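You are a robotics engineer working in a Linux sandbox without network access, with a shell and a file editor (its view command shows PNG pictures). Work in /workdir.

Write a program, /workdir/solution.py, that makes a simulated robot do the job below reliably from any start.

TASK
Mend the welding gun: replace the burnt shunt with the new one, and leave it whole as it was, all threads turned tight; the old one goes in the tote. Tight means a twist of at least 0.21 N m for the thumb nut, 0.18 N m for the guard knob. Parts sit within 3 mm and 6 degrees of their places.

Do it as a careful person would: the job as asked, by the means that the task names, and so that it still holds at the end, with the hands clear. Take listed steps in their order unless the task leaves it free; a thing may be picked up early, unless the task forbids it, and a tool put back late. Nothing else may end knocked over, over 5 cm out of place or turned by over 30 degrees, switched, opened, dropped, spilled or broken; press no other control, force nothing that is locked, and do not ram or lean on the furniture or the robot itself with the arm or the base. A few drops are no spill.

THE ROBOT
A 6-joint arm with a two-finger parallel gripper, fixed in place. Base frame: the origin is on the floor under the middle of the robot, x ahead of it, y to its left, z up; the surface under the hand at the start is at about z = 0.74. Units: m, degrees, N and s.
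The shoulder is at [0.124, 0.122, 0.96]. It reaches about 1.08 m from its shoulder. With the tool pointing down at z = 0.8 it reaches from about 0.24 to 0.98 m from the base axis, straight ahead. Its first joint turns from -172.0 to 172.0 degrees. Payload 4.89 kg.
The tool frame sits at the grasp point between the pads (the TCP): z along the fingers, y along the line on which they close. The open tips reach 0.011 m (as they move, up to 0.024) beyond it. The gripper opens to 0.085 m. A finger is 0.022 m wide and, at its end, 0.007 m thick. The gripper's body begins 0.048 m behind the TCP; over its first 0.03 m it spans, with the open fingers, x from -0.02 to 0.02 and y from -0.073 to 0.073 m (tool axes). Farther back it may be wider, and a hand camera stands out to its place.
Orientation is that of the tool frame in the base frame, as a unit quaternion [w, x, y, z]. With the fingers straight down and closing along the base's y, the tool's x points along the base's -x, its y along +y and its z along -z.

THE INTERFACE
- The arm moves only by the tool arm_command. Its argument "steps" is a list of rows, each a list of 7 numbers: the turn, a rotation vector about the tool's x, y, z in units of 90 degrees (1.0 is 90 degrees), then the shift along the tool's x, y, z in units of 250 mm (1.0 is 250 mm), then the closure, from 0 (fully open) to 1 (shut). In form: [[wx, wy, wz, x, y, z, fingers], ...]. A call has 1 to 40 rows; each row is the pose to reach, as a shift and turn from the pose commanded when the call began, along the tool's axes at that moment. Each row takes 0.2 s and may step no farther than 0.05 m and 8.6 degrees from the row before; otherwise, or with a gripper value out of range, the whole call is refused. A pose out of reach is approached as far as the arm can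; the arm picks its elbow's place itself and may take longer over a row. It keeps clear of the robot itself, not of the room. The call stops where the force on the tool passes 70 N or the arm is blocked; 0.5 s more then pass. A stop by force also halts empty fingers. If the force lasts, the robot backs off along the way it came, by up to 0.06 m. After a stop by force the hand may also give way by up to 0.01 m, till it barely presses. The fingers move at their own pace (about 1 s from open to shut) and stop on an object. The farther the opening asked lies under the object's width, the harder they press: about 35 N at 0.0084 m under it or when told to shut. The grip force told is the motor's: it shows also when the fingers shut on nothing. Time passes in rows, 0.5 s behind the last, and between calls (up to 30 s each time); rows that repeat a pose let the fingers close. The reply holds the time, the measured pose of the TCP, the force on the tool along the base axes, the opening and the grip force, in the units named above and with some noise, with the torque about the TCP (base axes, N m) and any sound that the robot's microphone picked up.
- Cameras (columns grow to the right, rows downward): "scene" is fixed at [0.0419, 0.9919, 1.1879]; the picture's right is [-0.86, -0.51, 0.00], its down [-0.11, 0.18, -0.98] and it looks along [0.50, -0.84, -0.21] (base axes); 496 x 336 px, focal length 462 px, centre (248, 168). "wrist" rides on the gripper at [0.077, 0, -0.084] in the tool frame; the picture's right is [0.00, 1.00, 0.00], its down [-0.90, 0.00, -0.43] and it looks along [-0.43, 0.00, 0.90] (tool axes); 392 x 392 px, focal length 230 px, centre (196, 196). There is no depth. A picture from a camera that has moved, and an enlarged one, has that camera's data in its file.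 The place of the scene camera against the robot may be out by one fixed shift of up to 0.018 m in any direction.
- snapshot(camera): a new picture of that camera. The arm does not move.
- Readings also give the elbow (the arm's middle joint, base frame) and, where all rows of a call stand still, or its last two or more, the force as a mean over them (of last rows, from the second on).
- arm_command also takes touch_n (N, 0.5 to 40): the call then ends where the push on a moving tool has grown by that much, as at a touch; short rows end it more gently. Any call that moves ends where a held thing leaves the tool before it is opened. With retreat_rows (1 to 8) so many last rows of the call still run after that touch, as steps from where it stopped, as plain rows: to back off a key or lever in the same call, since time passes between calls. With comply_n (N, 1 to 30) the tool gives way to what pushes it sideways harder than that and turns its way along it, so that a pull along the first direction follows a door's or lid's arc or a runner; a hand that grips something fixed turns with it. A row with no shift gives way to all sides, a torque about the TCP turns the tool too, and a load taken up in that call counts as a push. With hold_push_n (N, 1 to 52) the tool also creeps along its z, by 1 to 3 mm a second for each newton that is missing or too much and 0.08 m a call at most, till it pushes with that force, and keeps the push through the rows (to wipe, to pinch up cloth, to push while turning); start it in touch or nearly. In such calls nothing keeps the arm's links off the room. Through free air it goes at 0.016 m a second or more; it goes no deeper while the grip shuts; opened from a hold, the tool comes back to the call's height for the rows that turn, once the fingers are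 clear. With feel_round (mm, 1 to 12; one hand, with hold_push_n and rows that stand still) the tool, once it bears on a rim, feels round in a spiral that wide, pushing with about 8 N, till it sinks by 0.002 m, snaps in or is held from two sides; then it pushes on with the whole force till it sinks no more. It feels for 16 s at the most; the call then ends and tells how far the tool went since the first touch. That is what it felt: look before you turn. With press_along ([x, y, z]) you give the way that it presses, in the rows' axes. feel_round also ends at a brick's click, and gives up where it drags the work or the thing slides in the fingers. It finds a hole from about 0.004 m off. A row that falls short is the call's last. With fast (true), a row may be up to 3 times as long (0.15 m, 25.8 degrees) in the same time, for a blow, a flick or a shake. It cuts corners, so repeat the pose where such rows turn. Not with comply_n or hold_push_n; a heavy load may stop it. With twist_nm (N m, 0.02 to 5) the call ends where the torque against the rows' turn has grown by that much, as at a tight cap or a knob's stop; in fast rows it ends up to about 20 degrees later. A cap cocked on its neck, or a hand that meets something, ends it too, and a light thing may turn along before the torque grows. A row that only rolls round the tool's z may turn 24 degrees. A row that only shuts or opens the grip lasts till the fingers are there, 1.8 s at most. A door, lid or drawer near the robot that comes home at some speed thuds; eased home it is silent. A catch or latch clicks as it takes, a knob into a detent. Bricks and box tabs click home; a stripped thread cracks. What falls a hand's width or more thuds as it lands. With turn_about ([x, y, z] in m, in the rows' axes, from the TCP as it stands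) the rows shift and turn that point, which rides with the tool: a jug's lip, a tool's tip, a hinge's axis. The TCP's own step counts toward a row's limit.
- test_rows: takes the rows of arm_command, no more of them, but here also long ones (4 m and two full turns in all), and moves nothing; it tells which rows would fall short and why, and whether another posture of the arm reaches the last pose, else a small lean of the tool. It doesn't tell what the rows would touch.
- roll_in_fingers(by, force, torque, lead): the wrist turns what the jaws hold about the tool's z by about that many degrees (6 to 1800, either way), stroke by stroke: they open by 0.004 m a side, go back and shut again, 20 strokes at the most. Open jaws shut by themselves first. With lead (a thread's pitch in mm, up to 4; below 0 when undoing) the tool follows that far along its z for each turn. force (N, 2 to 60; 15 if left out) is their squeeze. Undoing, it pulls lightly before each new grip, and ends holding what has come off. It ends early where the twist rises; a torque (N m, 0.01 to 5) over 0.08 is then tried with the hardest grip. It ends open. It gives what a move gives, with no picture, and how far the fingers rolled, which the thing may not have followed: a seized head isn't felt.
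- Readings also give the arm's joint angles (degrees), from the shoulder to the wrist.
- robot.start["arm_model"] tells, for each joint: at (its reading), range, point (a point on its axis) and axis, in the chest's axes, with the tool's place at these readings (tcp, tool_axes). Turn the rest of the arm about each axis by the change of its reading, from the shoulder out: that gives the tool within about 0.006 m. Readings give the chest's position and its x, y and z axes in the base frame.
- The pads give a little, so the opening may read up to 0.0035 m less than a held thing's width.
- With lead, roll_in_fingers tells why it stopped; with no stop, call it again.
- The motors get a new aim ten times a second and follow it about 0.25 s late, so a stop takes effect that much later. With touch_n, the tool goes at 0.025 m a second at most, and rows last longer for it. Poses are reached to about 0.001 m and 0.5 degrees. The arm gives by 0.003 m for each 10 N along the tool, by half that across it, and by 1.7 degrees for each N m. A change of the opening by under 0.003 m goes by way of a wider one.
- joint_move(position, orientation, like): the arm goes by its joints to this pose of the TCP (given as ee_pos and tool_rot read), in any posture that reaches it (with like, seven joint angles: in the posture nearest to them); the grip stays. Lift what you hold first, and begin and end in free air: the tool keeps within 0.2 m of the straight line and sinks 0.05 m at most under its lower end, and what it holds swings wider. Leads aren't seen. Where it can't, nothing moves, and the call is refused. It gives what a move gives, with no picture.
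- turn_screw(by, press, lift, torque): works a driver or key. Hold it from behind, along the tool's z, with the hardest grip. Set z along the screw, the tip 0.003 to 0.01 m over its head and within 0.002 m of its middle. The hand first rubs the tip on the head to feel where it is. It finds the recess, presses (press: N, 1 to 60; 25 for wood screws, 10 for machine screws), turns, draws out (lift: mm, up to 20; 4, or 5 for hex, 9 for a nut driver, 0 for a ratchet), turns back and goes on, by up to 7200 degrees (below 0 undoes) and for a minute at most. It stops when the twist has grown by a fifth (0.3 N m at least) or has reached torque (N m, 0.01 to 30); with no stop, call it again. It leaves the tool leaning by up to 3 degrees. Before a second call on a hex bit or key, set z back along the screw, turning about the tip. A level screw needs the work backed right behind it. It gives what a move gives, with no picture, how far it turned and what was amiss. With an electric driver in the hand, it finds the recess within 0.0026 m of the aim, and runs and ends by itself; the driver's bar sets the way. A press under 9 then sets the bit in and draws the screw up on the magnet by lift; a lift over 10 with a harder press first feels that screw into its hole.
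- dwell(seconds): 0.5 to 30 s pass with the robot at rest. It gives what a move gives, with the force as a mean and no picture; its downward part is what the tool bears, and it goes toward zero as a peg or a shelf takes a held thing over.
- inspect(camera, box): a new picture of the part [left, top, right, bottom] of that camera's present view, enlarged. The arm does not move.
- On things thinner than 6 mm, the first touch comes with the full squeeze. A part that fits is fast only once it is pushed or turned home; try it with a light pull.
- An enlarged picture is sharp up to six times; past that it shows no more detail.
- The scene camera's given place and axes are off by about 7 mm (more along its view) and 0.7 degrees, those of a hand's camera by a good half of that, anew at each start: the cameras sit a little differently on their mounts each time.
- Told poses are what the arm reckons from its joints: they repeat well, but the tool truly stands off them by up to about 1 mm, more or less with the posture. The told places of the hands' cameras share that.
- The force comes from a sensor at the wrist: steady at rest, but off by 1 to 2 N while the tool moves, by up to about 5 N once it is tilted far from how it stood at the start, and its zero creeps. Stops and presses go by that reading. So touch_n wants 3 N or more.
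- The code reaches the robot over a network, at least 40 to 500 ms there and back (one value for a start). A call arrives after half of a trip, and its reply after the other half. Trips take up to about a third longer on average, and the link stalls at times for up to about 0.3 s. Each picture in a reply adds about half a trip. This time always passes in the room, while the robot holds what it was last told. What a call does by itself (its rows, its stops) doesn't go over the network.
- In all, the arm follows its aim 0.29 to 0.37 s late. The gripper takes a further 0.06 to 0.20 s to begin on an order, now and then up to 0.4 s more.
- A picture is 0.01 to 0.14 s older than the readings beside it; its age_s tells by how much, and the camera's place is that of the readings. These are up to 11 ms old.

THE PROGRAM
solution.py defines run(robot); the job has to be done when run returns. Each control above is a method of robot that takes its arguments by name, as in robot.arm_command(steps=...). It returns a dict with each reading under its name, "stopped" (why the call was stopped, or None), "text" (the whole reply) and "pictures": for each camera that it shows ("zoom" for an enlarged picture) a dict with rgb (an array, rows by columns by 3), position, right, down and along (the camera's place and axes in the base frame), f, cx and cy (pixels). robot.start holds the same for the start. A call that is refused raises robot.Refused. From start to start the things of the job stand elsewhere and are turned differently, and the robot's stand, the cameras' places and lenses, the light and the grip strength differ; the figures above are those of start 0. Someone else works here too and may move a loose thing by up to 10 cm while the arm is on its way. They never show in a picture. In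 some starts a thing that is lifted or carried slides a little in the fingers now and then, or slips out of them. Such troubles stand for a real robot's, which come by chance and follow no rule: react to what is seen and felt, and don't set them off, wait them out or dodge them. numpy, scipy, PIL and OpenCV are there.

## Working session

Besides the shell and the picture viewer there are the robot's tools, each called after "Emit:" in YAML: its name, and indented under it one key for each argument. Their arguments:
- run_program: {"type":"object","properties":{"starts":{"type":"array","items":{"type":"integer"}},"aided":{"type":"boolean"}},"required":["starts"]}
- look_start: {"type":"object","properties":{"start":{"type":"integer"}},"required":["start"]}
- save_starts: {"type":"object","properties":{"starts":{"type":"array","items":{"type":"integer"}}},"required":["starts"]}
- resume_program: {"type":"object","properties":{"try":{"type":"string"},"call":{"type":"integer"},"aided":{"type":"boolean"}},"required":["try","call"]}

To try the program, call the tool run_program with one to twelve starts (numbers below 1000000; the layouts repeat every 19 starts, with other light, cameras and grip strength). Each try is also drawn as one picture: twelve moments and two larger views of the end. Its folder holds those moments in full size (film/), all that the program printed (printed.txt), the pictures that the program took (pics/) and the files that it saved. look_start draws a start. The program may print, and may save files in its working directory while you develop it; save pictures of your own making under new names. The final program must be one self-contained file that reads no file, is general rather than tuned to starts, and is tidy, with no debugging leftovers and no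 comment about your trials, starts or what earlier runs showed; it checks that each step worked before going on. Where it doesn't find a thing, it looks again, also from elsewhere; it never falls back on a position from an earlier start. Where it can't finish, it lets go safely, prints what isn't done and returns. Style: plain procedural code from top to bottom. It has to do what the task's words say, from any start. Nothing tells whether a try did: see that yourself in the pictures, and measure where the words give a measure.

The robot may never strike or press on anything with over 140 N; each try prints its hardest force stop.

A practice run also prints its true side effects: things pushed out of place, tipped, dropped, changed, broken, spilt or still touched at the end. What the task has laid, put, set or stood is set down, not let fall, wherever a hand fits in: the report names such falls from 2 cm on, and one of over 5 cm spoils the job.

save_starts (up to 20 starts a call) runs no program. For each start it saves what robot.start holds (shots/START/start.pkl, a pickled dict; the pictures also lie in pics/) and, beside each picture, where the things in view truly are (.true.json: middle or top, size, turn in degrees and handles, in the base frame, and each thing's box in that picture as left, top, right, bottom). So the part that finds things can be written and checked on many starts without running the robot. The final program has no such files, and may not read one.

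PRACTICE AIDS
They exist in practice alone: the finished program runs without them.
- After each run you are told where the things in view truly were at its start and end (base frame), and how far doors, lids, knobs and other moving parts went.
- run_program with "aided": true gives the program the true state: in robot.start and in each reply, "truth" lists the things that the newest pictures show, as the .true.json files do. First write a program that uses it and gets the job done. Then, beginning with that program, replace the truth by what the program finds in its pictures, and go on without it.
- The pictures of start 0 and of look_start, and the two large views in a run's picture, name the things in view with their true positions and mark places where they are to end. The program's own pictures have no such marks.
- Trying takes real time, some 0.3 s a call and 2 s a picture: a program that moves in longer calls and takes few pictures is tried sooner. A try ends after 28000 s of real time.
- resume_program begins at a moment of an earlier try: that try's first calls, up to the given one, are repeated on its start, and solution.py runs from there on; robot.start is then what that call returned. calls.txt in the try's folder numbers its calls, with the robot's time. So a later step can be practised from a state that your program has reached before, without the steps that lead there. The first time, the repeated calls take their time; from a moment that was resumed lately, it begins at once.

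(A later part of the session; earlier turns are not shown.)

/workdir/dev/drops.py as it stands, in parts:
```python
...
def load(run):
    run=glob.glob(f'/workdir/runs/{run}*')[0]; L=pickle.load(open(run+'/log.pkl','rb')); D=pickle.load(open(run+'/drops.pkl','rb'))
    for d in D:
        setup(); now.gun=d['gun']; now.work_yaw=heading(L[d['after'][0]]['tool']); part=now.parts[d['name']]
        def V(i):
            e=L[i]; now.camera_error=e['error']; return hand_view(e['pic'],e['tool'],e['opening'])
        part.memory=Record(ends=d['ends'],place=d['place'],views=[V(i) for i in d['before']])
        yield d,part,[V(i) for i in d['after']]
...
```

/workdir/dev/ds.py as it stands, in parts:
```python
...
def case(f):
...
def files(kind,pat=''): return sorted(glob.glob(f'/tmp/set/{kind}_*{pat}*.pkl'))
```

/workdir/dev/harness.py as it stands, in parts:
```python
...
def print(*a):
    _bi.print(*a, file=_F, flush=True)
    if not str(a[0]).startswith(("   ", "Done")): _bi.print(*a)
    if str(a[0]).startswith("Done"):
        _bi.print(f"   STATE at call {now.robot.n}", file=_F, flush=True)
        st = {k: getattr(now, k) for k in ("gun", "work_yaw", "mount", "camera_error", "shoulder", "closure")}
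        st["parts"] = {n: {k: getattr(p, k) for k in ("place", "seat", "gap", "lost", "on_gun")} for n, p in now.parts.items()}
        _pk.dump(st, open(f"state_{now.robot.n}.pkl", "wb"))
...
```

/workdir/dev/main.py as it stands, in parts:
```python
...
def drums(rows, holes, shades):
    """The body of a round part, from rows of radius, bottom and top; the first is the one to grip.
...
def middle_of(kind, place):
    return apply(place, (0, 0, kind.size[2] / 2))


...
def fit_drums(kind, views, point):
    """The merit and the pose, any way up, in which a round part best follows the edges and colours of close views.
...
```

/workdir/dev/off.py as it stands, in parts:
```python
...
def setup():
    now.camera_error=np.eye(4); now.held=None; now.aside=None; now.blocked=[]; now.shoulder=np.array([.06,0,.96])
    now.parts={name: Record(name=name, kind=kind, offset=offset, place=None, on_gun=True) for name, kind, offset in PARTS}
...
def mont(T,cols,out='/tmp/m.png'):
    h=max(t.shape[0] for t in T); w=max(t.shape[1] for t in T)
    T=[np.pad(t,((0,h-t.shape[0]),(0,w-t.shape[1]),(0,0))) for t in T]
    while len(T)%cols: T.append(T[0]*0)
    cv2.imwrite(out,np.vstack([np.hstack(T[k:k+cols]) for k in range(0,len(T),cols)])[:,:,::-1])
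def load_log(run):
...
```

```bash
cd /workdir; for s in 35 36; do echo == $s; grep -v "^   #" runs/037_start$s/log.txt | grep -v "^   @\|STATE\|CAL\|HOLD" | cut -c1-190 | tail -45; done
```

```text
== 35
   LOCATE knob ([-0.193, 0.126, 0.012], [19.0, 0.0, -12.0]) TRUE [([-0.194, 0.123, 0.011], 69, 0)] t 3186.7
   FETCH knob merit 0.0087 ease 0.01 tcp [-0.195, 0.12, 0.03] h 168 up [0.0, 0.33, -0.94] w 0.048 awk 10 stance up [0.0, 0.0, -1.0]
   LIFT True calls 1 shift [0.001, 0.001]
   POINTS knob [] TRUE [([-0.194, 0.118, 0.011], 23, 0)]
   EXAM knob @335 0.83 ([-0.195, 0.12, 0.012], [29.0, 0.0, 7.0]) from [-0.193, 0.126, 0.012]
   LOCATE knob ([-0.195, 0.12, 0.012], [29.0, 0.0, 7.0]) TRUE [([-0.194, 0.118, 0.011], 23, 0)] t 3289.2
   FETCH knob merit 0.008 ease 0.0097 tcp [-0.197, 0.115, 0.03] h 138 up [0.0, 0.34, -0.94] w 0.048 awk 13 stance up [-0.21, 0.0, -0.98]
   LIFT True calls 2 shift [0.0, 0.0]
   POINTS knob [] TRUE [([-0.192, 0.114, 0.011], 0, 0)]
   EXAM knob @346 0.81 ([-0.192, 0.114, 0.012], [14.0, 0.0, -41.0]) from [-0.195, 0.12, 0.012]
   LOCATE knob ([-0.192, 0.114, 0.012], [14.0, 0.0, -41.0]) TRUE [([-0.192, 0.114, 0.011], 0, 0)] t 3395.1
   FETCH knob merit 0.0087 ease 0.01 tcp [-0.193, 0.111, 0.028] h 170 up [0.0, 0.21, -0.98] w 0.048 awk 10 stance up [0.0, 0.0, -1.0]
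   LIFT True calls 1 shift [0.0, -0.0]
Trying again: the knob does not stand level yet.
   POINTS knob [] TRUE [([-0.194, 0.118, 0.011], -50, 0)]
   EXAM knob @357 0.85 ([-0.193, 0.118, 0.011], [21.0, 0.0, -95.0]) from [-0.192, 0.114, 0.012]
   LOCATE knob ([-0.193, 0.118, 0.011], [21.0, 0.0, -95.0]) TRUE [([-0.194, 0.118, 0.011], -50, 0)] t 3501.0
   FETCH knob merit 0.0083 ease 0.01 tcp [-0.195, 0.118, 0.027] h 175 up [0.0, 0.0, -1.0] w 0.048 awk 13 stance up [0.21, 0.0, -0.98]
   LIFT True calls 2 shift [0.0, -0.001]
   POINTS knob [] TRUE [([-0.192, 0.123, 0.011], -105, 0)]
   EXAM knob @368 0.85 ([-0.191, 0.123, 0.013], [27.0, 0.0, -80.0]) from [-0.193, 0.118, 0.011]
   LOCATE knob ([-0.191, 0.123, 0.013], [27.0, 0.0, -80.0]) TRUE [([-0.192, 0.123, 0.011], -105, 0)] t 3604.9
   FETCH knob merit 0.0081 ease 0.01 tcp [-0.193, 0.121, 0.029] h 177 up [0.0, 0.12, -0.99] w 0.048 awk 14 stance up [0.28, 0.0, -0.96]
   LIFT True calls 1 shift [-0.001, 0.0]
   POINTS knob [] TRUE [([-0.195, 0.125, 0.011], -159, 0)]
   EXAM knob @379 0.86 ([-0.193, 0.124, 0.012], [18.0, 0.0, -73.0]) from [-0.191, 0.123, 0.013]
   LOCATE knob ([-0.193, 0.124, 0.012], [18.0, 0.0, -73.0]) TRUE [([-0.195, 0.125, 0.011], -159, 0)] t 3708.2
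   FETCH knob merit 0.0084 ease 0.0099 tcp [-0.195, 0.122, 0.028] h 168 up [0.0, 0.16, -0.99] w 0.048 awk 12 stance up [0.14, 0.0, -0.99]
Trying again: the knob slipped out of the fingers.
   POINTS knob [[-0.162, 0.2, 0.008]] TRUE [([-0.165, 0.198, 0.011], -67, 180)]
   EXAM knob @390 0.83 ([-0.165, 0.197, 0.012], [177.0, 0.0, -104.0]) from [-0.162, 0.2, 0.008]
   LOCATE knob ([-0.165, 0.197, 0.012], [177.0, 0.0, -104.0]) TRUE [([-0.165, 0.198, 0.011], -67, 180)] t 3793.7
   FETCH knob merit -0.0078 ease 0.0093 tcp [-0.167, 0.204, 0.024] h -69 up [0.86, 0.05, -0.5] w 0.048 awk 95 stance up [-0.59, 0.0, -0.81]
   LIFT True calls 2 shift [-0.0, 0.0]
   POINTS knob [[-0.252, -0.086, 0.008]] TRUE [([-0.255, -0.094, 0.016], -121, 90)]
   EXAM knob @401 0.7 ([-0.254, -0.095, 0.016], [91.0, 0.0, 144.0]) from [-0.252, -0.086, 0.008]
   LOCATE knob ([-0.254, -0.095, 0.016], [91.0, 0.0, 144.0]) TRUE [([-0.255, -0.094, 0.016], -121, 90)] t 3910.2
   FETCH knob merit 0.0056 ease 0.0095 tcp [-0.246, -0.085, 0.027] h -126 up [0.71, -0.0, -0.71] w 0.048 awk 19 stance up [-0.59, 0.0, -0.81]
   LIFT True calls 2 shift [0.0, -0.0]
   POINTS knob [[-0.244, -0.06, 0.008]] TRUE [([-0.25, -0.102, 0.011], -154, 0)]
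   EXAM knob @412 0.71 ([-0.25, -0.101, 0.011], [15.0, 0.0, -17.0]) from [-0.244, -0.06, 0.008]
   LOCATE knob ([-0.25, -0.101, 0.011], [15.0, 0.0, -17.0]) TRUE [([-0.25, -0.102, 0.011], -154, 0)] t 4022.3
   FETCH knob merit 0.0086 ease 0.0099 tcp [-0.252, -0.104, 0.028] h 147 up [0.0, 0.26, -0.97] w 0.048 awk 10 stance up [0.0, 0.0, -1.0]
   LIFT True calls 2 shift [0.0, -0.0]
Stopped: the knob does not stand level yet. Not done: fit the knob.
== 36
   FETCH knob merit 0.0074 ease 0.0093 tcp [-0.185, -0.117, 0.033] h -161 up [0.0, 0.28, -0.96] w 0.048 awk 15 stance up [0.34, 0.0, -0.94]
   LIFT True calls 1 shift [0.001, 0.0]
   POINTS knob [] TRUE [([-0.197, -0.115, 0.012], -62, 0)]
   EXAM knob @93 0.83 ([-0.195, -0.113, 0.014], [30.0, 0.0, -51.0]) from [-0.184, -0.112, 0.016]
   LOCATE knob ([-0.195, -0.113, 0.014], [30.0, 0.0, -51.0]) TRUE [([-0.197, -0.115, 0.012], -62, 0)] t 934.5
   FETCH knob merit 0.0077 ease 0.0095 tcp [-0.197, -0.119, 0.033] h 178 up [0.0, 0.35, -0.94] w 0.048 awk 13 stance up [0.21, 0.0, -0.98]
   LIFT True calls 1 shift [0.0, -0.0]
   POINTS knob [] TRUE [([-0.196, -0.117, 0.012], -112, 0)]
   EXAM knob @104 0.83 ([-0.195, -0.119, 0.01], [23.0, 0.0, -176.0]) from [-0.195, -0.113, 0.014]
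   LOCATE knob ([-0.195, -0.119, 0.01], [23.0, 0.0, -176.0]) TRUE [([-0.196, -0.117, 0.012], -112, 0)] t 1032.1
   FETCH knob merit 0.0085 ease 0.01 tcp [-0.193, -0.113, 0.028] h 151 up [0.0, -0.34, -0.94] w 0.048 awk 11 stance up [0.07, 0.0, -1.0]
   LIFT True calls 2 shift [-0.0, -0.0]
Trying again: the knob does not stand level yet.
   POINTS knob [] TRUE [([-0.188, -0.115, 0.012], -144, 0)]
   EXAM knob @115 0.84 ([-0.186, -0.114, 0.014], [30.0, 0.0, -55.0]) from [-0.195, -0.119, 0.01]
   LOCATE knob ([-0.186, -0.114, 0.014], [30.0, 0.0, -55.0]) TRUE [([-0.188, -0.115, 0.012], -144, 0)] t 1136.3
   FETCH knob merit 0.0077 ease 0.0095 tcp [-0.188, -0.12, 0.033] h 174 up [0.0, 0.35, -0.94] w 0.048 awk 13 stance up [0.21, 0.0, -0.98]
   LIFT True calls 1 shift [-0.001, 0.001]
   POINTS knob [] TRUE [([-0.198, -0.119, 0.012], 165, 0)]
   EXAM knob @126 0.84 ([-0.196, -0.12, 0.01], [25.0, 0.0, 179.0]) from [-0.186, -0.114, 0.014]
   LOCATE knob ([-0.196, -0.12, 0.01], [25.0, 0.0, 179.0]) TRUE [([-0.198, -0.119, 0.012], 165, 0)] t 1235.6
   FETCH knob merit 0.0083 ease 0.01 tcp [-0.194, -0.115, 0.028] h 147 up [0.0, -0.36, -0.93] w 0.048 awk 11 stance up [0.07, 0.0, -1.0]
   LIFT True calls 2 shift [0.0, -0.001]
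   POINTS knob [] TRUE [([-0.187, -0.115, 0.012], 139, 0)]
   EXAM knob @137 0.84 ([-0.185, -0.115, 0.01], [24.0, 0.0, -82.0]) from [-0.196, -0.12, 0.01]
   LOCATE knob ([-0.185, -0.115, 0.01], [24.0, 0.0, -82.0]) TRUE [([-0.187, -0.115, 0.012], 139, 0)] t 1337.2
   FETCH knob merit 0.008 ease 0.0097 tcp [-0.187, -0.118, 0.025] h 160 up [0.0, 0.2, -0.98] w 0.048 awk 13 stance up [0.21, 0.0, -0.98]
   LIFT True calls 2 shift [0.0, -0.0]
Trying again: the knob does not stand level yet.
   POINTS knob [] TRUE [([-0.196, -0.117, 0.012], 102, 0)]
   EXAM knob @148 0.82 ([-0.193, -0.119, 0.01], [25.0, 0.0, -165.0]) from [-0.185, -0.115, 0.01]
   LOCATE knob ([-0.193, -0.119, 0.01], [25.0, 0.0, -165.0]) TRUE [([-0.196, -0.117, 0.012], 102, 0)] t 1441.3
   FETCH knob merit 0.0084 ease 0.01 tcp [-0.192, -0.114, 0.027] h 147 up [0.0, -0.3, -0.95] w 0.048 awk 13 stance up [0.14, 0.0, -0.99]
   LIFT True calls 2 shift [-0.0, -0.001]
   POINTS knob [] TRUE [([-0.188, -0.113, 0.012], 72, 0)]
   EXAM knob @159 0.83 ([-0.185, -0.111, 0.011], [24.0, 0.0, -37.0]) from [-0.193, -0.119, 0.01]
   LOCATE knob ([-0.185, -0.111, 0.011], [24.0, 0.0, -37.0]) TRUE [([-0.188, -0.113, 0.012], 72, 0)] t 1547.1
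   FETCH knob merit 0.0081 ease 0.0095 tcp [-0.187, -0.117, 0.03] h 175 up [0.0, 0.35, -0.94] w 0.048 awk 11 stance up [0.07, 0.0, -1.0]
   LIFT True calls 2 shift [0.001, 0.0]
   POINTS knob [] TRUE [([-0.196, -0.119, 0.012], 19, 0)]
   EXAM knob @170 0.82 ([-0.194, -0.122, 0.01], [22.0, 0.0, 172.0]) from [-0.185, -0.111, 0.011]
   LOCATE knob ([-0.194, -0.122, 0.01], [22.0, 0.0, 172.0]) TRUE [([-0.196, -0.119, 0.012], 19, 0)] t 1649.4
   FETCH knob merit 0.0085 ease 0.0099 tcp [-0.192, -0.117, 0.028] h 140 up [0.0, -0.33, -0.95] w 0.048 awk 11 stance up [0.07, 0.0, -1.0]
   LIFT True calls 2 shift [-0.001, -0.0]
Stopped: the knob does not stand level yet. Not done: take off the knob; take off the guard; take off the front nut; take off the rear nut; take off the front washer; take off the rear washe
```

```bash
cd /workdir/dev; cat ds.py off.py mkset.py; python - <<'E'
from off import *
setup()
T=[]
for run,ids in (('037_start36',[93,94,95,104,105,106]),('037_start35',[335,336,337,401,402,403])):
    L=load_log(glob.glob('/workdir/runs/'+run)[0])
    for i in ids:
        im=np.uint8(L[i]['pic']['rgb']); h=im.shape[0]; T.append(cv2.resize(im[h//4:3*h//4,h//4:3*h//4],(260,260),interpolation=cv2.INTER_CUBIC))
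mont(T,6)
E
```

```text
from off import *
def key(n): return {"knob": "knob", "guard": "shunt guard", "burnt shunt": "burnt", "new shunt": "new shunt"}.get(n, n.split()[-1])
def V(e):
    now.camera_error=e['error']; v=hand_view(e['pic'],e['tool'],e['opening']); v.tool=e['tool']; return v
def case(f):
    d=pickle.load(open(f,'rb')); setup(); now.gun=d['gun']; part=now.parts[d['name']]
    d['tag']=f.split('/')[-1][2:-4]
    d['true']=[t for t in d['truth'] or [] if key(d['name']) in t['name'] and 'centre' in t]
    if 'before' in d:
        now.work_yaw=heading(d['after'][0]['tool'])
        part.memory=Record(ends=d['ends'],place=d['place'],views=[V(e) for e in d['before']])
        views=[V(e) for e in d['after']]
    else:
        views=[V(e) for e in d['views']]; now.work_yaw=heading(d['views'][0]['tool'])
    set_gun(now.gun) if False else None
    return d,part,views
def G(p): return np.round(apply(inv(now.gun),p),3).tolist()
def files(kind,pat=''): return sorted(glob.glob(f'/tmp/set/{kind}_*{pat}*.pkl'))
# offline helpers
import main as M, numpy as np, cv2, pickle, glob
from main import *
def setup():
    now.camera_error=np.eye(4); now.held=None; now.aside=None; now.blocked=[]; now.shoulder=np.array([.06,0,.96])
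    now.parts={name: Record(name=name, kind=kind, offset=offset, place=None, on_gun=True) for name, kind, offset in PARTS}
def T4(p,R):
    T=np.eye(4); T[:3,:3]=R; T[:3,3]=p; return T
def draw(view,kind=None,place=None,sc=1):
    im=view.image.copy(); im[view.seen<0.5]=im[view.seen<0.5]*0.7+[0,60,0]
    im=cv2.resize(np.clip(im,0,255).astype('u1'),None,fx=sc,fy=sc)
    if place is not None:
        xy, outward, wall = kind.edges[:, :2], kind.edges[:, 2:4], kind.edges[:, 4]
        facing = ((apply(inv(place), view.camera[:3, 3])[:2] - xy) * outward).sum(1) > 0
        for x,y in (project(view,apply(place,np.column_stack([xy, kind.top - wall * facing])))+.5)*sc: 
            if 0<=x<im.shape[1] and 0<=y<im.shape[0]: im[int(y),int(x)]=(255,0,255)
    return im
def mont(T,cols,out='/tmp/m.png'):
    h=max(t.shape[0] for t in T); w=max(t.shape[1] for t in T)
    T=[np.pad(t,((0,h-t.shape[0]),(0,w-t.shape[1]),(0,0))) for t in T]
    while len(T)%cols: T.append(T[0]*0)
    cv2.imwrite(out,np.vstack([np.hstack(T[k:k+cols]) for k in range(0,len(T),cols)])[:,:,::-1])
def load_log(run):
    import os
    if os.path.exists(run+'/log.pkl'): return pickle.load(open(run+'/log.pkl','rb'))
    L=[]
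    with open(run+'/log_part.pkl','rb') as f:
        while True:
            try: L.append(pickle.load(f))
            except Exception: return L
# gather all drops/exams into compact per-case pickles
import os
from off import *
os.makedirs('/tmp/set',exist_ok=True)
def key(n): return {"knob": "knob", "guard": "shunt guard", "burnt shunt": "burnt", "new shunt": "new shunt"}.get(n, n.split()[-1])
def slim(e): return dict(pic=e['pic'],tool=e['tool'],opening=e['opening'],error=e['error'])
rows=[]
for run in sorted(glob.glob('/workdir/runs/03[2-9]*')+glob.glob('/workdir/runs/0[4-9]*')):
    if not os.path.exists(run+'/drops.pkl'): continue
    tag=run.split('/')[-1].replace('_start','s')
    if glob.glob(f'/tmp/set/d_{tag}_*'): continue
    try: L=load_log(run)
    except Exception as ex: print(tag,'bad',ex); continue
    D=pickle.load(open(run+'/drops.pkl','rb'))
    for k,d in enumerate(D):
        if max(d['after'])>=len(L) or 'ends' not in d: continue
        d=dict(d); d['before']=[slim(L[i]) for i in d['before']]; d['idx']=d['after']; d['after']=[slim(L[i]) for i in d['after']]
        pickle.dump(d,open(f'/tmp/set/d_{tag}_{k:02d}.pkl','wb'))
    if os.path.exists(run+'/exams.pkl'):
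        for k,d in enumerate(pickle.load(open(run+'/exams.pkl','rb'))):
            if max(d['views'])>=len(L): continue
            d=dict(d); d['idx']=d['views']; d['views']=[slim(L[i]) for i in d['views']]
            pickle.dump(d,open(f'/tmp/set/e_{tag}_{k:02d}.pkl','wb'))
    print(tag,len(L),len(D))
```

View /tmp/m.png

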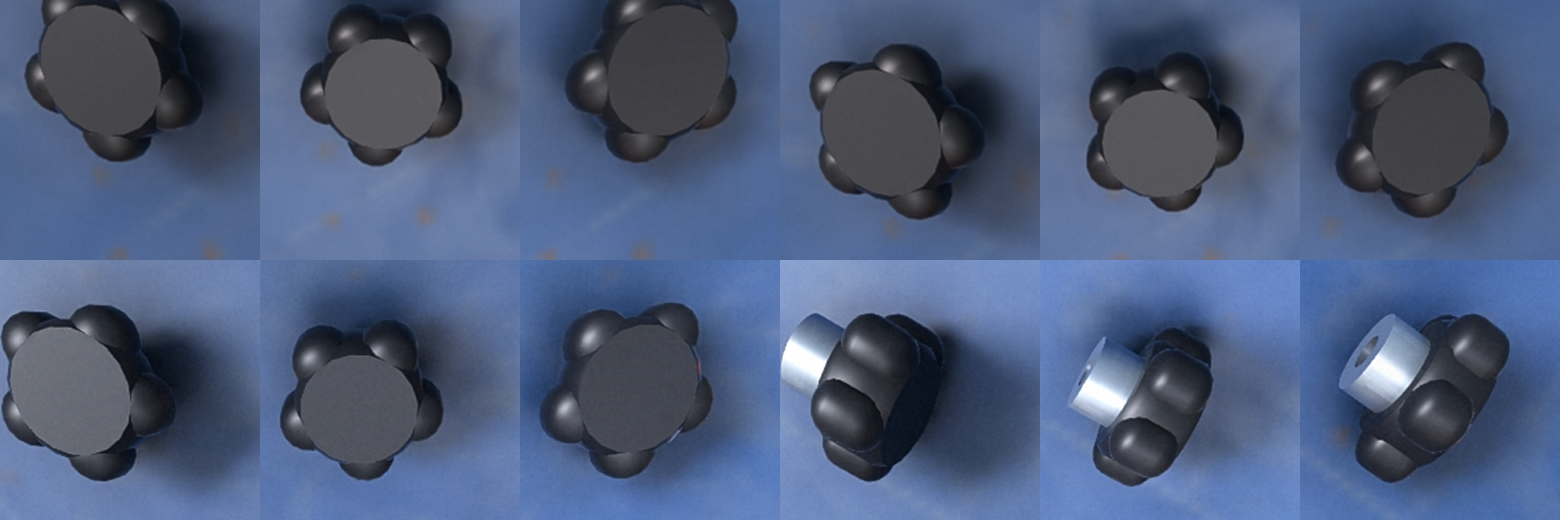

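```bash
cd /workdir/dev; nproc; python mkset.py; cat > t3.py <<'E'
from ds import *
import sys,time
from multiprocessing import Pool
MODELS={
 'old':([(0.015, 0.009, 0.023), (0.008, 0.0, 0.009)], [(0.0033, 0.0)]),
 'ring':([(0.015, 0.009, 0.023), (0.008, 0.0, 0.009)], [(0.0033, 0.0),(0.012,0.023)]),
 'r12':([(0.012, 0.009, 0.023), (0.008, 0.0, 0.009)], [(0.0033, 0.0)]),
}
def one(a):
    f,model=a
    d,part,views=case(f); kind=part.kind
    kind.__dict__.update(drums(*MODELS[model],(-1,1,-1)))
    r=fit_drums(kind,views,d['point']); m,p=max(r,fit_drums(kind,views,middle_of(kind,r[1])),key=lambda f:f[0])
    mid=middle_of(kind,p); t=min(d['true'],key=lambda t:norm(mid-t['centre'])) if d['true'] else dict(centre=mid*0)
    return '%s %s %.2f err %s tilt %.0f %s  point %.0f'%(d['tag'],model,m,np.round((mid-t['centre'])*1e3),np.degrees(np.arccos(p[2,2])),t.get('tilt'),1e3*norm(d['point']-t['centre']))
if __name__=='__main__':
    fs=[]
    for f in files('e'):
        d=pickle.load(open(f,'rb'))
        if d['name']=='knob':
            tr=[t for t in d['truth'] or [] if 'knob' in t['name'] and 'centre' in t]
            print(f,round(d['merit'],2),[(round(1e3*norm(d['point']-t['centre'])),t.get('tilt')) for t in tr])
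E
python t3.py
```

```text
2
032s1 133 9
/tmp/set/e_036s19_05.pkl 0.08 [(200, 90)]
/tmp/set/e_036s19_06.pkl 0.07 [(229, 90)]
/tmp/set/e_036s19_07.pkl 0.83 [(11, 90)]
/tmp/set/e_036s19_08.pkl 0.82 [(19, 90)]
/tmp/set/e_036s19_09.pkl 0.07 [(221, 90)]
/tmp/set/e_036s21_00.pkl 0.07 [(157, 90)]
/tmp/set/e_036s21_01.pkl 0.96 [(428, 90)]
/tmp/set/e_036s21_02.pkl 0.68 [(448, 90)]
/tmp/set/e_036s21_03.pkl 0.06 [(163, 90)]
/tmp/set/e_036s22_00.pkl 0.76 [(5, 90)]
/tmp/set/e_036s22_01.pkl 0.04 [(114, 90)]
/tmp/set/e_036s22_02.pkl 0.41 [(56, 90)]
/tmp/set/e_036s22_03.pkl 0.44 [(38, 90)]
/tmp/set/e_036s22_04.pkl 0.03 [(86, 90)]
/tmp/set/e_036s22_05.pkl 0.75 [(8, 90)]
/tmp/set/e_036s22_06.pkl 0.04 [(114, 90)]
/tmp/set/e_036s22_07.pkl 0.38 [(58, 90)]
/tmp/set/e_036s22_08.pkl 0.43 [(38, 90)]
/tmp/set/e_036s22_09.pkl 0.03 [(86, 90)]
/tmp/set/e_036s22_10.pkl 0.74 [(8, 90)]
/tmp/set/e_036s22_11.pkl 0.04 [(114, 90)]
/tmp/set/e_036s22_12.pkl 0.38 [(58, 90)]
/tmp/set/e_036s22_13.pkl 0.46 [(38, 90)]
/tmp/set/e_036s22_14.pkl 0.03 [(86, 90)]
/tmp/set/e_036s22_15.pkl 0.75 [(5, 90)]
/tmp/set/e_036s22_16.pkl 0.04 [(114, 90)]
/tmp/set/e_036s22_17.pkl 0.46 [(52, 90)]
/tmp/set/e_036s22_18.pkl 0.45 [(38, 90)]
/tmp/set/e_036s22_19.pkl 0.04 [(86, 90)]
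/tmp/set/e_036s23_00.pkl 0.88 [(6, 90)]
/tmp/set/e_036s23_01.pkl 0.1 [(56, 90)]
/tmp/set/e_036s23_02.pkl 0.4 [(80, 90)]
/tmp/set/e_036s23_03.pkl 0.04 [(106, 90)]
/tmp/set/e_036s23_04.pkl 0.04 [(79, 90)]
/tmp/set/e_036s23_05.pkl 0.89 [(6, 90)]
/tmp/set/e_036s23_06.pkl 0.1 [(56, 90)]
/tmp/set/e_036s23_07.pkl 0.42 [(80, 90)]
/tmp/set/e_036s23_08.pkl 0.04 [(106, 90)]
/tmp/set/e_036s23_09.pkl 0.04 [(79, 90)]
/tmp/set/e_036s24_00.pkl 0.04 [(2049, 90)]
/tmp/set/e_036s24_01.pkl 0.64 [(2042, 90)]
/tmp/set/e_036s24_02.pkl 0.06 [(2075, 90)]
/tmp/set/e_036s24_03.pkl 0.64 [(2038, 90)]
/tmp/set/e_036s24_04.pkl 0.02 [(2073, 90)]
/tmp/set/e_036s24_05.pkl 0.03 [(2049, 90)]
/tmp/set/e_036s24_06.pkl 0.05 [(2076, 90)]
/tmp/set/e_036s24_07.pkl 0.48 [(2054, 90)]
/tmp/set/e_036s24_08.pkl 0.7 [(2038, 90)]
/tmp/set/e_036s24_09.pkl 0.02 [(2073, 90)]
/tmp/set/e_036s24_10.pkl 0.04 [(2049, 90)]
/tmp/set/e_036s24_11.pkl 0.51 [(2056, 90)]
/tmp/set/e_036s24_12.pkl 0.65 [(2041, 90)]
/tmp/set/e_036s24_13.pkl 0.63 [(2038, 90)]
/tmp/set/e_036s24_14.pkl 0.02 [(2073, 90)]
/tmp/set/e_036s24_15.pkl 0.03 [(2049, 90)]
/tmp/set/e_036s24_16.pkl 0.06 [(2075, 90)]
/tmp/set/e_036s24_17.pkl 0.63 [(2044, 90)]
/tmp/set/e_036s24_18.pkl 0.6 [(2038, 90)]
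/tmp/set/e_036s24_19.pkl 0.02 [(2073, 90)]
/tmp/set/e_036s25_00.pkl 0.07 [(63, 180)]
/tmp/set/e_036s25_01.pkl 0.94 [(6, 180)]
/tmp/set/e_036s25_02.pkl 0.99 [(356, 180)]
/tmp/set/e_036s25_03.pkl 0.55 [(38, 180)]
/tmp/set/e_036s25_04.pkl 0.06 [(63, 180)]
/tmp/set/e_036s25_05.pkl 0.06 [(63, 180)]
/tmp/set/e_036s25_06.pkl 0.94 [(6, 180)]
/tmp/set/e_036s25_07.pkl 0.8 [(378, 180)]
/tmp/set/e_036s25_08.pkl 0.55 [(38, 180)]
/tmp/set/e_036s25_09.pkl 0.06 [(63, 180)]
/tmp/set/e_036s25_10.pkl 0.07 [(63, 180)]
/tmp/set/e_036s25_11.pkl 0.94 [(6, 180)]
/tmp/set/e_036s25_12.pkl 0.67 [(397, 180)]
/tmp/set/e_036s25_13.pkl 0.55 [(38, 180)]
/tmp/set/e_036s25_14.pkl 0.07 [(63, 180)]
/tmp/set/e_036s25_15.pkl 0.07 [(63, 180)]
/tmp/set/e_036s25_16.pkl 0.93 [(7, 180)]
/tmp/set/e_036s25_17.pkl 0.96 [(348, 180)]
/tmp/set/e_036s25_18.pkl 0.55 [(38, 180)]
/tmp/set/e_036s25_19.pkl 0.06 [(63, 180)]
/tmp/set/e_036s26_00.pkl 0.05 [(203, 47)]
/tmp/set/e_036s26_01.pkl 0.81 [(5, 47)]
/tmp/set/e_036s26_02.pkl 0.44 [(71, 47)]
/tmp/set/e_036s26_03.pkl 0.03 [(101, 47)]
/tmp/set/e_036s26_04.pkl 0.06 [(175, 47)]
/tmp/set/e_036s28_05.pkl 0.88 [(6, 180)]
/tmp/set/e_036s28_06.pkl 0.66 [(360, 180)]
/tmp/set/e_036s28_07.pkl 0.62 [(388, 180)]
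/tmp/set/e_036s28_08.pkl 0.86 [(15, 180)]
/tmp/set/e_036s28_09.pkl 0.13 [(50, 180)]
/tmp/set/e_036s28_10.pkl 0.88 [(6, 180)]
/tmp/set/e_036s28_11.pkl 0.66 [(356, 180)]
/tmp/set/e_036s28_12.pkl 0.67 [(383, 180)]
/tmp/set/e_036s28_13.pkl 0.85 [(15, 180)]
/tmp/set/e_036s28_14.pkl 0.13 [(50, 180)]
/tmp/set/e_036s28_15.pkl 0.88 [(6, 180)]
/tmp/set/e_036s28_16.pkl 0.74 [(296, 180)]
/tmp/set/e_036s28_17.pkl 0.87 [(310, 180)]
/tmp/set/e_036s28_18.pkl 0.87 [(15, 180)]
/tmp/set/e_036s28_19.pkl 0.13 [(50, 180)]
/tmp/set/e_036s28_20.pkl 0.88 [(6, 180)]
/tmp/set/e_036s28_21.pkl 0.65 [(368, 180)]
/tmp/set/e_036s28_22.pkl 0.61 [(394, 180)]
/tmp/set/e_036s28_23.pkl 0.89 [(15, 180)]
/tmp/set/e_036s28_24.pkl 0.12 [(50, 180)]
/tmp/set/e_036s29_00.pkl 0.81 [(7, 90)]
/tmp/set/e_036s29_01.pkl 0.05 [(72, 90)]
/tmp/set/e_036s29_02.pkl 0.69 [(47, 90)]
/tmp/set/e_036s29_03.pkl 0.06 [(130, 90)]
/tmp/set/e_036s29_04.pkl 0.06 [(67, 90)]
/tmp/set/e_036s29_05.pkl 0.8 [(7, 90)]
/tmp/set/e_036s29_06.pkl 0.05 [(72, 90)]
/tmp/set/e_036s29_07.pkl 0.66 [(74, 90)]
/tmp/set/e_036s29_08.pkl 0.06 [(130, 90)]
/tmp/set/e_036s29_09.pkl 0.06 [(67, 90)]
/tmp/set/e_036s29_10.pkl 0.81 [(11, 90)]
/tmp/set/e_036s29_11.pkl 0.06 [(72, 90)]
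/tmp/set/e_036s29_12.pkl 0.68 [(75, 90)]
/tmp/set/e_036s29_13.pkl 0.04 [(130, 90)]
/tmp/set/e_036s29_14.pkl 0.06 [(67, 90)]
/tmp/set/e_036s29_15.pkl 0.8 [(3, 90)]
/tmp/set/e_036s29_16.pkl 0.06 [(72, 90)]
/tmp/set/e_036s29_17.pkl 0.79 [(29, 90)]
/tmp/set/e_036s29_18.pkl 0.06 [(130, 90)]
/tmp/set/e_036s29_19.pkl 0.06 [(67, 90)]
/tmp/set/e_036s30_05.pkl 0.05 [(303, 180)]
/tmp/set/e_036s30_06.pkl 0.94 [(7, 180)]
/tmp/set/e_036s30_07.pkl 0.49 [(56, 180)]
/tmp/set/e_036s30_08.pkl 0.03 [(94, 180)]
/tmp/set/e_036s30_09.pkl 0.04 [(331, 180)]
/tmp/set/e_036s30_10.pkl 0.05 [(303, 180)]
/tmp/set/e_036s30_11.pkl 0.94 [(6, 180)]
/tmp/set/e_036s30_12.pkl 0.58 [(57, 180)]
/tmp/set/e_036s30_13.pkl 0.03 [(94, 180)]
/tmp/set/e_036s30_14.pkl 0.03 [(331, 180)]
/tmp/set/e_036s30_15.pkl 0.05 [(303, 180)]
/tmp/set/e_036s30_16.pkl 0.95 [(7, 180)]
/tmp/set/e_036s30_17.pkl 0.48 [(56, 180)]
/tmp/set/e_036s30_18.pkl 0.03 [(94, 180)]
/tmp/set/e_036s30_19.pkl 0.04 [(331, 180)]
/tmp/set/e_036s30_20.pkl 0.05 [(303, 180)]
/tmp/set/e_036s30_21.pkl 0.95 [(6, 180)]
/tmp/set/e_036s30_22.pkl 0.48 [(57, 180)]
/tmp/set/e_036s30_23.pkl 0.03 [(94, 180)]
/tmp/set/e_036s30_24.pkl 0.03 [(331, 180)]
/tmp/set/e_037s33_00.pkl 0.49 [(11, 0)]
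/tmp/set/e_037s33_01.pkl 0.48 [(154, 0)]
/tmp/set/e_037s33_02.pkl 0.3 [(147, 0)]
/tmp/set/e_037s33_03.pkl 0.39 [(122, 0)]
/tmp/set/e_037s33_04.pkl 0.32 [(97, 0)]
/tmp/set/e_037s33_05.pkl 0.59 [(85, 0)]
/tmp/set/e_037s33_06.pkl 0.08 [(132, 0)]
/tmp/set/e_037s33_07.pkl 0.4 [(371, 0)]
/tmp/set/e_037s33_08.pkl 0.5 [(12, 0)]
/tmp/set/e_037s33_09.pkl 0.46 [(154, 0)]
/tmp/set/e_037s33_10.pkl 0.39 [(121, 0)]
/tmp/set/e_037s33_11.pkl 0.35 [(85, 0)]
/tmp/set/e_037s33_12.pkl 0.27 [(117, 0)]
/tmp/set/e_037s33_13.pkl 0.35 [(93, 0)]
/tmp/set/e_037s33_14.pkl 0.33 [(136, 0)]
/tmp/set/e_037s33_15.pkl 0.41 [(371, 0)]
/tmp/set/e_037s33_16.pkl 0.52 [(243, 0)]
/tmp/set/e_037s33_17.pkl 0.15 [(877, 0)]
/tmp/set/e_037s33_18.pkl 0.31 [(486, 0)]
/tmp/set/e_037s33_19.pkl 0.03 [(696, 0)]
/tmp/set/e_037s33_20.pkl 0.25 [(585, 0)]
/tmp/set/e_037s33_21.pkl 0.18 [(604, 0)]
/tmp/set/e_037s33_22.pkl 0.46 [(75, 0)]
/tmp/set/e_037s33_23.pkl 0.27 [(620, 0)]
/tmp/set/e_037s33_24.pkl 0.32 [(113, 0)]
/tmp/set/e_037s33_25.pkl 0.17 [(563, 0)]
/tmp/set/e_037s33_26.pkl 0.06 [(396, 0)]
/tmp/set/e_037s33_27.pkl 0.12 [(359, 0)]
/tmp/set/e_037s33_28.pkl 0.51 [(12, 0)]
/tmp/set/e_037s33_29.pkl 0.5 [(154, 0)]
/tmp/set/e_037s33_30.pkl 0.38 [(122, 0)]
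/tmp/set/e_037s33_31.pkl 0.35 [(85, 0)]
/tmp/set/e_037s33_32.pkl 0.31 [(93, 0)]
/tmp/set/e_037s33_33.pkl 0.27 [(122, 0)]
/tmp/set/e_037s33_34.pkl 0.32 [(136, 0)]
/tmp/set/e_037s33_35.pkl 0.42 [(371, 0)]
/tmp/set/e_037s33_36.pkl 0.1 [(894, 0)]
/tmp/set/e_037s33_37.pkl 0.15 [(877, 0)]
/tmp/set/e_037s33_38.pkl 0.03 [(696, 0)]
/tmp/set/e_037s33_39.pkl 0.23 [(587, 0)]
/tmp/set/e_037s33_40.pkl 0.25 [(582, 0)]
/tmp/set/e_037s33_41.pkl 0.26 [(619, 0)]
/tmp/set/e_037s33_42.pkl 0.49 [(76, 0)]
/tmp/set/e_037s33_43.pkl 0.32 [(110, 0)]
/tmp/set/e_037s33_44.pkl 0.21 [(563, 0)]
/tmp/set/e_037s33_45.pkl 0.06 [(400, 0)]
/tmp/set/e_037s33_46.pkl 0.12 [(364, 0)]
/tmp/set/e_037s34_00.pkl 0.49 [(736, 90)]
/tmp/set/e_037s34_01.pkl 0.44 [(766, 90)]
/tmp/set/e_037s34_02.pkl 0.42 [(735, 90)]
/tmp/set/e_037s34_03.pkl 0.44 [(766, 90)]
/tmp/set/e_037s34_04.pkl 0.47 [(751, 90)]
/tmp/set/e_037s34_05.pkl 0.42 [(731, 90)]
/tmp/set/e_037s34_06.pkl 0.44 [(766, 90)]
/tmp/set/e_037s34_07.pkl 0.46 [(736, 90)]
/tmp/set/e_037s34_08.pkl 0.46 [(766, 90)]
/tmp/set/e_037s34_09.pkl 0.42 [(735, 90)]
/tmp/set/e_037s34_10.pkl 0.43 [(735, 90)]
/tmp/set/e_037s34_11.pkl 0.44 [(766, 90)]
/tmp/set/e_037s34_12.pkl 0.41 [(727, 90)]
/tmp/set/e_037s34_13.pkl 0.32 [(765, 90)]
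/tmp/set/e_037s34_14.pkl 0.35 [(800, 90)]
/tmp/set/e_037s34_15.pkl 0.5 [(766, 90)]
/tmp/set/e_037s34_16.pkl 0.47 [(764, 90)]
/tmp/set/e_037s34_17.pkl 0.44 [(766, 90)]
/tmp/set/e_037s34_18.pkl 0.45 [(736, 90)]
/tmp/set/e_037s34_19.pkl 0.4 [(766, 90)]
/tmp/set/e_037s34_20.pkl 0.43 [(735, 90)]
/tmp/set/e_037s34_21.pkl 0.39 [(766, 90)]
/tmp/set/e_037s34_22.pkl 0.43 [(731, 90)]
/tmp/set/e_037s34_23.pkl 0.44 [(766, 90)]
/tmp/set/e_037s34_24.pkl 0.34 [(736, 90)]
/tmp/set/e_037s34_25.pkl 0.44 [(766, 90)]
/tmp/set/e_037s35_01.pkl 0.7 [(42, 90)]
/tmp/set/e_037s35_02.pkl 0.83 [(5, 0)]
/tmp/set/e_037s35_03.pkl 0.84 [(6, 0)]
/tmp/set/e_037s35_04.pkl 0.74 [(10, 47)]
/tmp/set/e_037s35_05.pkl 0.81 [(8, 0)]
/tmp/set/e_037s35_06.pkl 0.86 [(8, 0)]
/tmp/set/e_037s35_07.pkl 0.85 [(8, 0)]
/tmp/set/e_037s35_08.pkl 0.83 [(8, 0)]
/tmp/set/e_037s35_09.pkl 0.81 [(7, 0)]
/tmp/set/e_037s35_10.pkl 0.85 [(5, 0)]
/tmp/set/e_037s35_11.pkl 0.85 [(5, 0)]
/tmp/set/e_037s35_12.pkl 0.86 [(5, 0)]
/tmp/set/e_037s35_13.pkl 0.83 [(5, 180)]
/tmp/set/e_037s35_14.pkl 0.7 [(11, 90)]
/tmp/set/e_037s35_15.pkl 0.71 [(43, 0)]
/tmp/set/e_037s36_00.pkl 0.78 [(11, 90)]
/tmp/set/e_037s36_01.pkl 0.83 [(7, 0)]
/tmp/set/e_037s36_02.pkl 0.83 [(11, 0)]
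/tmp/set/e_037s36_03.pkl 0.84 [(10, 0)]
/tmp/set/e_037s36_04.pkl 0.82 [(8, 0)]
/tmp/set/e_037s36_05.pkl 0.83 [(5, 0)]
/tmp/set/e_037s36_06.pkl 0.85 [(11, 0)]
/tmp/set/e_037s36_07.pkl 0.83 [(14, 0)]
/tmp/set/e_037s36_08.pkl 0.83 [(5, 0)]
/tmp/set/e_037s36_09.pkl 0.84 [(8, 0)]
/tmp/set/e_037s36_10.pkl 0.84 [(14, 0)]
/tmp/set/e_037s36_11.pkl 0.84 [(11, 0)]
/tmp/set/e_037s36_12.pkl 0.82 [(12, 0)]
/tmp/set/e_037s36_13.pkl 0.83 [(8, 0)]
/tmp/set/e_037s36_14.pkl 0.82 [(14, 0)]
```

```bash
cd /workdir/dev; cat >> t3.py <<'E'
E
python - <<'E'
s=open('t3.py').read()
s=s[:s.index("if __name__")]+'''if __name__=='__main__':
    tags='036s19_07 036s22_00 036s23_00 036s25_01 036s26_01 036s28_05 036s29_00 036s30_06 037s33_00 037s33_28 037s35_02 037s35_04 037s35_09 037s35_13 037s35_14 037s35_15 037s36_00 037s36_01 037s36_07 037s33_05 037s33_16 037s33_29 037s34_15 036s21_01 036s24_08 036s25_02 036s28_17'.split()
    with Pool(2) as p:
        for l in p.imap(one,[(f'/tmp/set/e_{t}.pkl',m) for t in tags for m in sys.argv[1:]]): print(l,flush=True)
'''
open('t3.py','w').write(s)
E
export OMP_NUM_THREADS=1 OPENBLAS_NUM_THREADS=1; time python t3.py old ring r12
```

```text
036s19_07 old 0.78 err [ 1. -1. -1.] tilt 91 90  point 11
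036s19_07 ring 0.78 err [ 1. -1.  0.] tilt 89 90  point 11
036s19_07 r12 0.78 err [ 0. -1. -1.] tilt 90 90  point 11
036s22_00 old 0.72 err [-1. -0. -1.] tilt 90 90  point 5
036s22_00 ring 0.74 err [-0. -0. -1.] tilt 90 90  point 5
036s22_00 r12 0.77 err [ 3. -1.  0.] tilt 93 90  point 5
036s23_00 old 0.75 err [-1. -0. -0.] tilt 91 90  point 6
036s23_00 ring 0.75 err [-1. -0. -0.] tilt 91 90  point 6
036s23_00 r12 0.73 err [0. 1. 3.] tilt 85 90  point 6
036s25_01 old 0.83 err [ 0. -1.  1.] tilt 178 180  point 6
036s25_01 ring 0.83 err [ 0. -1.  1.] tilt 178 180  point 6
036s25_01 r12 0.81 err [-0. -0.  0.] tilt 178 180  point 6
036s26_01 old 0.78 err [ 1. -1. -3.] tilt 16 47  point 5
036s26_01 ring 0.74 err [ 0. -0.  1.] tilt 49 47  point 5
036s26_01 r12 0.68 err [ 1. -5. -2.] tilt 32 47  point 5
036s28_05 old 0.87 err [ 0. -1.  1.] tilt 178 180  point 6
036s28_05 ring 0.87 err [ 0. -1.  1.] tilt 178 180  point 6
036s28_05 r12 0.91 err [-0. -1.  1.] tilt 179 180  point 6
036s29_00 old 0.73 err [-0. -0.  0.] tilt 89 90  point 7
036s29_00 ring 0.73 err [-0. -0.  0.] tilt 90 90  point 7
036s29_00 r12 0.72 err [-0. -1.  1.] tilt 89 90  point 7
036s30_06 old 0.88 err [0. 1. 1.] tilt 178 180  point 7
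036s30_06 ring 0.88 err [0. 1. 0.] tilt 179 180  point 7
036s30_06 r12 0.85 err [1. 1. 0.] tilt 178 180  point 7
037s33_00 old 0.49 err [-14.  -6.  16.] tilt 94 0  point 11
037s33_00 ring 0.49 err [-14.  -6.  16.] tilt 94 0  point 11
037s33_00 r12 0.45 err [-12.  -7.  12.] tilt 94 0  point 11
037s33_28 old 0.51 err [-14.  -6.  17.] tilt 94 0  point 12
037s33_28 ring 0.51 err [-14.  -6.  17.] tilt 94 0  point 12
037s33_28 r12 0.46 err [-12.  -7.  12.] tilt 94 0  point 12
037s35_02 old 0.83 err [-1.  1. -1.] tilt 22 0  point 5
037s35_02 ring 0.83 err [-1. -0.  1.] tilt 8 0  point 5
037s35_02 r12 0.80 err [ 0. -1.  0.] tilt 2 0  point 5
037s35_04 old 0.74 err [ 1.  0. -1.] tilt 53 47  point 10
037s35_04 ring 0.73 err [ 0. -1.  1.] tilt 53 47  point 10
037s35_04 r12 0.70 err [-0. -0.  1.] tilt 48 47  point 10
037s35_09 old 0.81 err [-0.  0.  1.] tilt 14 0  point 7
037s35_09 ring 0.80 err [-1. -1.  1.] tilt 4 0  point 7
037s35_09 r12 0.73 err [-1. -1.  1.] tilt 3 0  point 7
037s35_13 old 0.83 err [ 0. -1.  1.] tilt 177 180  point 5
037s35_13 ring 0.83 err [ 0. -1.  1.] tilt 177 180  point 5
037s35_13 r12 0.88 err [ 0. -1.  0.] tilt 178 180  point 5
037s35_14 old 0.70 err [ 1. -1. -0.] tilt 91 90  point 11
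037s35_14 ring 0.70 err [ 1. -1.  0.] tilt 90 90  point 11
037s35_14 r12 0.76 err [-0. -0. -0.] tilt 90 90  point 11
037s35_15 old 0.71 err [-1.  1. -0.] tilt 15 0  point 43
037s35_15 ring 0.73 err [-1.  0.  0.] tilt 5 0  point 43
037s35_15 r12 0.66 err [ 0.  4. -1.] tilt 19 0  point 43
037s36_00 old 0.78 err [ 1. -1.  1.] tilt 95 90  point 11
037s36_00 ring 0.79 err [ 1. -1.  1.] tilt 94 90  point 11
037s36_00 r12 0.76 err [ 1. -4.  1.] tilt 93 90  point 11
037s36_01 old 0.83 err [-1. -2. -2.] tilt 28 0  point 7
037s36_01 ring 0.81 err [2. 2. 1.] tilt 16 0  point 7
037s36_01 r12 0.72 err [ 1.  1. -0.] tilt 4 0  point 7
037s36_07 old 0.82 err [2. 2. 3.] tilt 29 0  point 14
037s36_07 ring 0.79 err [-1.  1. -1.] tilt 6 0  point 14
037s36_07 r12 0.71 err [-0.  1. -0.] tilt 4 0  point 14
037s33_05 old 0.53 err [22. -4. 42.] tilt 26 0  point 85
037s33_05 ring 0.56 err [29. -4. 32.] tilt 60 0  point 85
037s33_05 r12 0.55 err [28. -5. 33.] tilt 59 0  point 85
037s33_16 old 0.52 err [-210.  164.   13.] tilt 98 0  point 243
037s33_16 ring 0.54 err [-210.  164.   13.] tilt 98 0  point 243
037s33_16 r12 0.52 err [-209.  162.   16.] tilt 99 0  point 243
037s33_29 old 0.51 err [-32.  94.  88.] tilt 93 0  point 154
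037s33_29 ring 0.50 err [-11. 121.  96.] tilt 80 0  point 154
037s33_29 r12 0.51 err [ -2. 113.  93.] tilt 79 0  point 154
037s34_15 old 0.50 err [-266.  700.   93.] tilt 92 90  point 766
037s34_15 ring 0.48 err [-270.  706.  101.] tilt 117 90  point 766
037s34_15 r12 0.52 err [-268.  702.   94.] tilt 93 90  point 766
036s21_01 old 0.60 err [297. 293.  55.] tilt 111 90  point 428
036s21_01 ring 0.61 err [297. 293.  55.] tilt 111 90  point 428
036s21_01 r12 0.57 err [297. 279.  81.] tilt 112 90  point 428
036s24_08 old 0.42 err [1832. -614.  749.] tilt 83 90  point 2038
036s24_08 ring 0.38 err [1842. -612.  744.] tilt 38 90  point 2038
036s24_08 r12 0.38 err [1839. -609.  735.] tilt 120 90  point 2038
036s25_02 old 0.57 err [325.  53.  71.] tilt 111 180  point 356
036s25_02 ring 0.58 err [325.  53.  71.] tilt 111 180  point 356
036s25_02 r12 0.56 err [329.  62.  59.] tilt 111 180  point 356
036s28_17 old 0.62 err [140. 265.  66.] tilt 114 180  point 310
036s28_17 ring 0.62 err [139. 265.  66.] tilt 114 180  point 310
036s28_17 r12 0.57 err [142. 264.  64.] tilt 113 180  point 310
real	6m19.431s
user	12m28.145s
sys	0m0.515s
```

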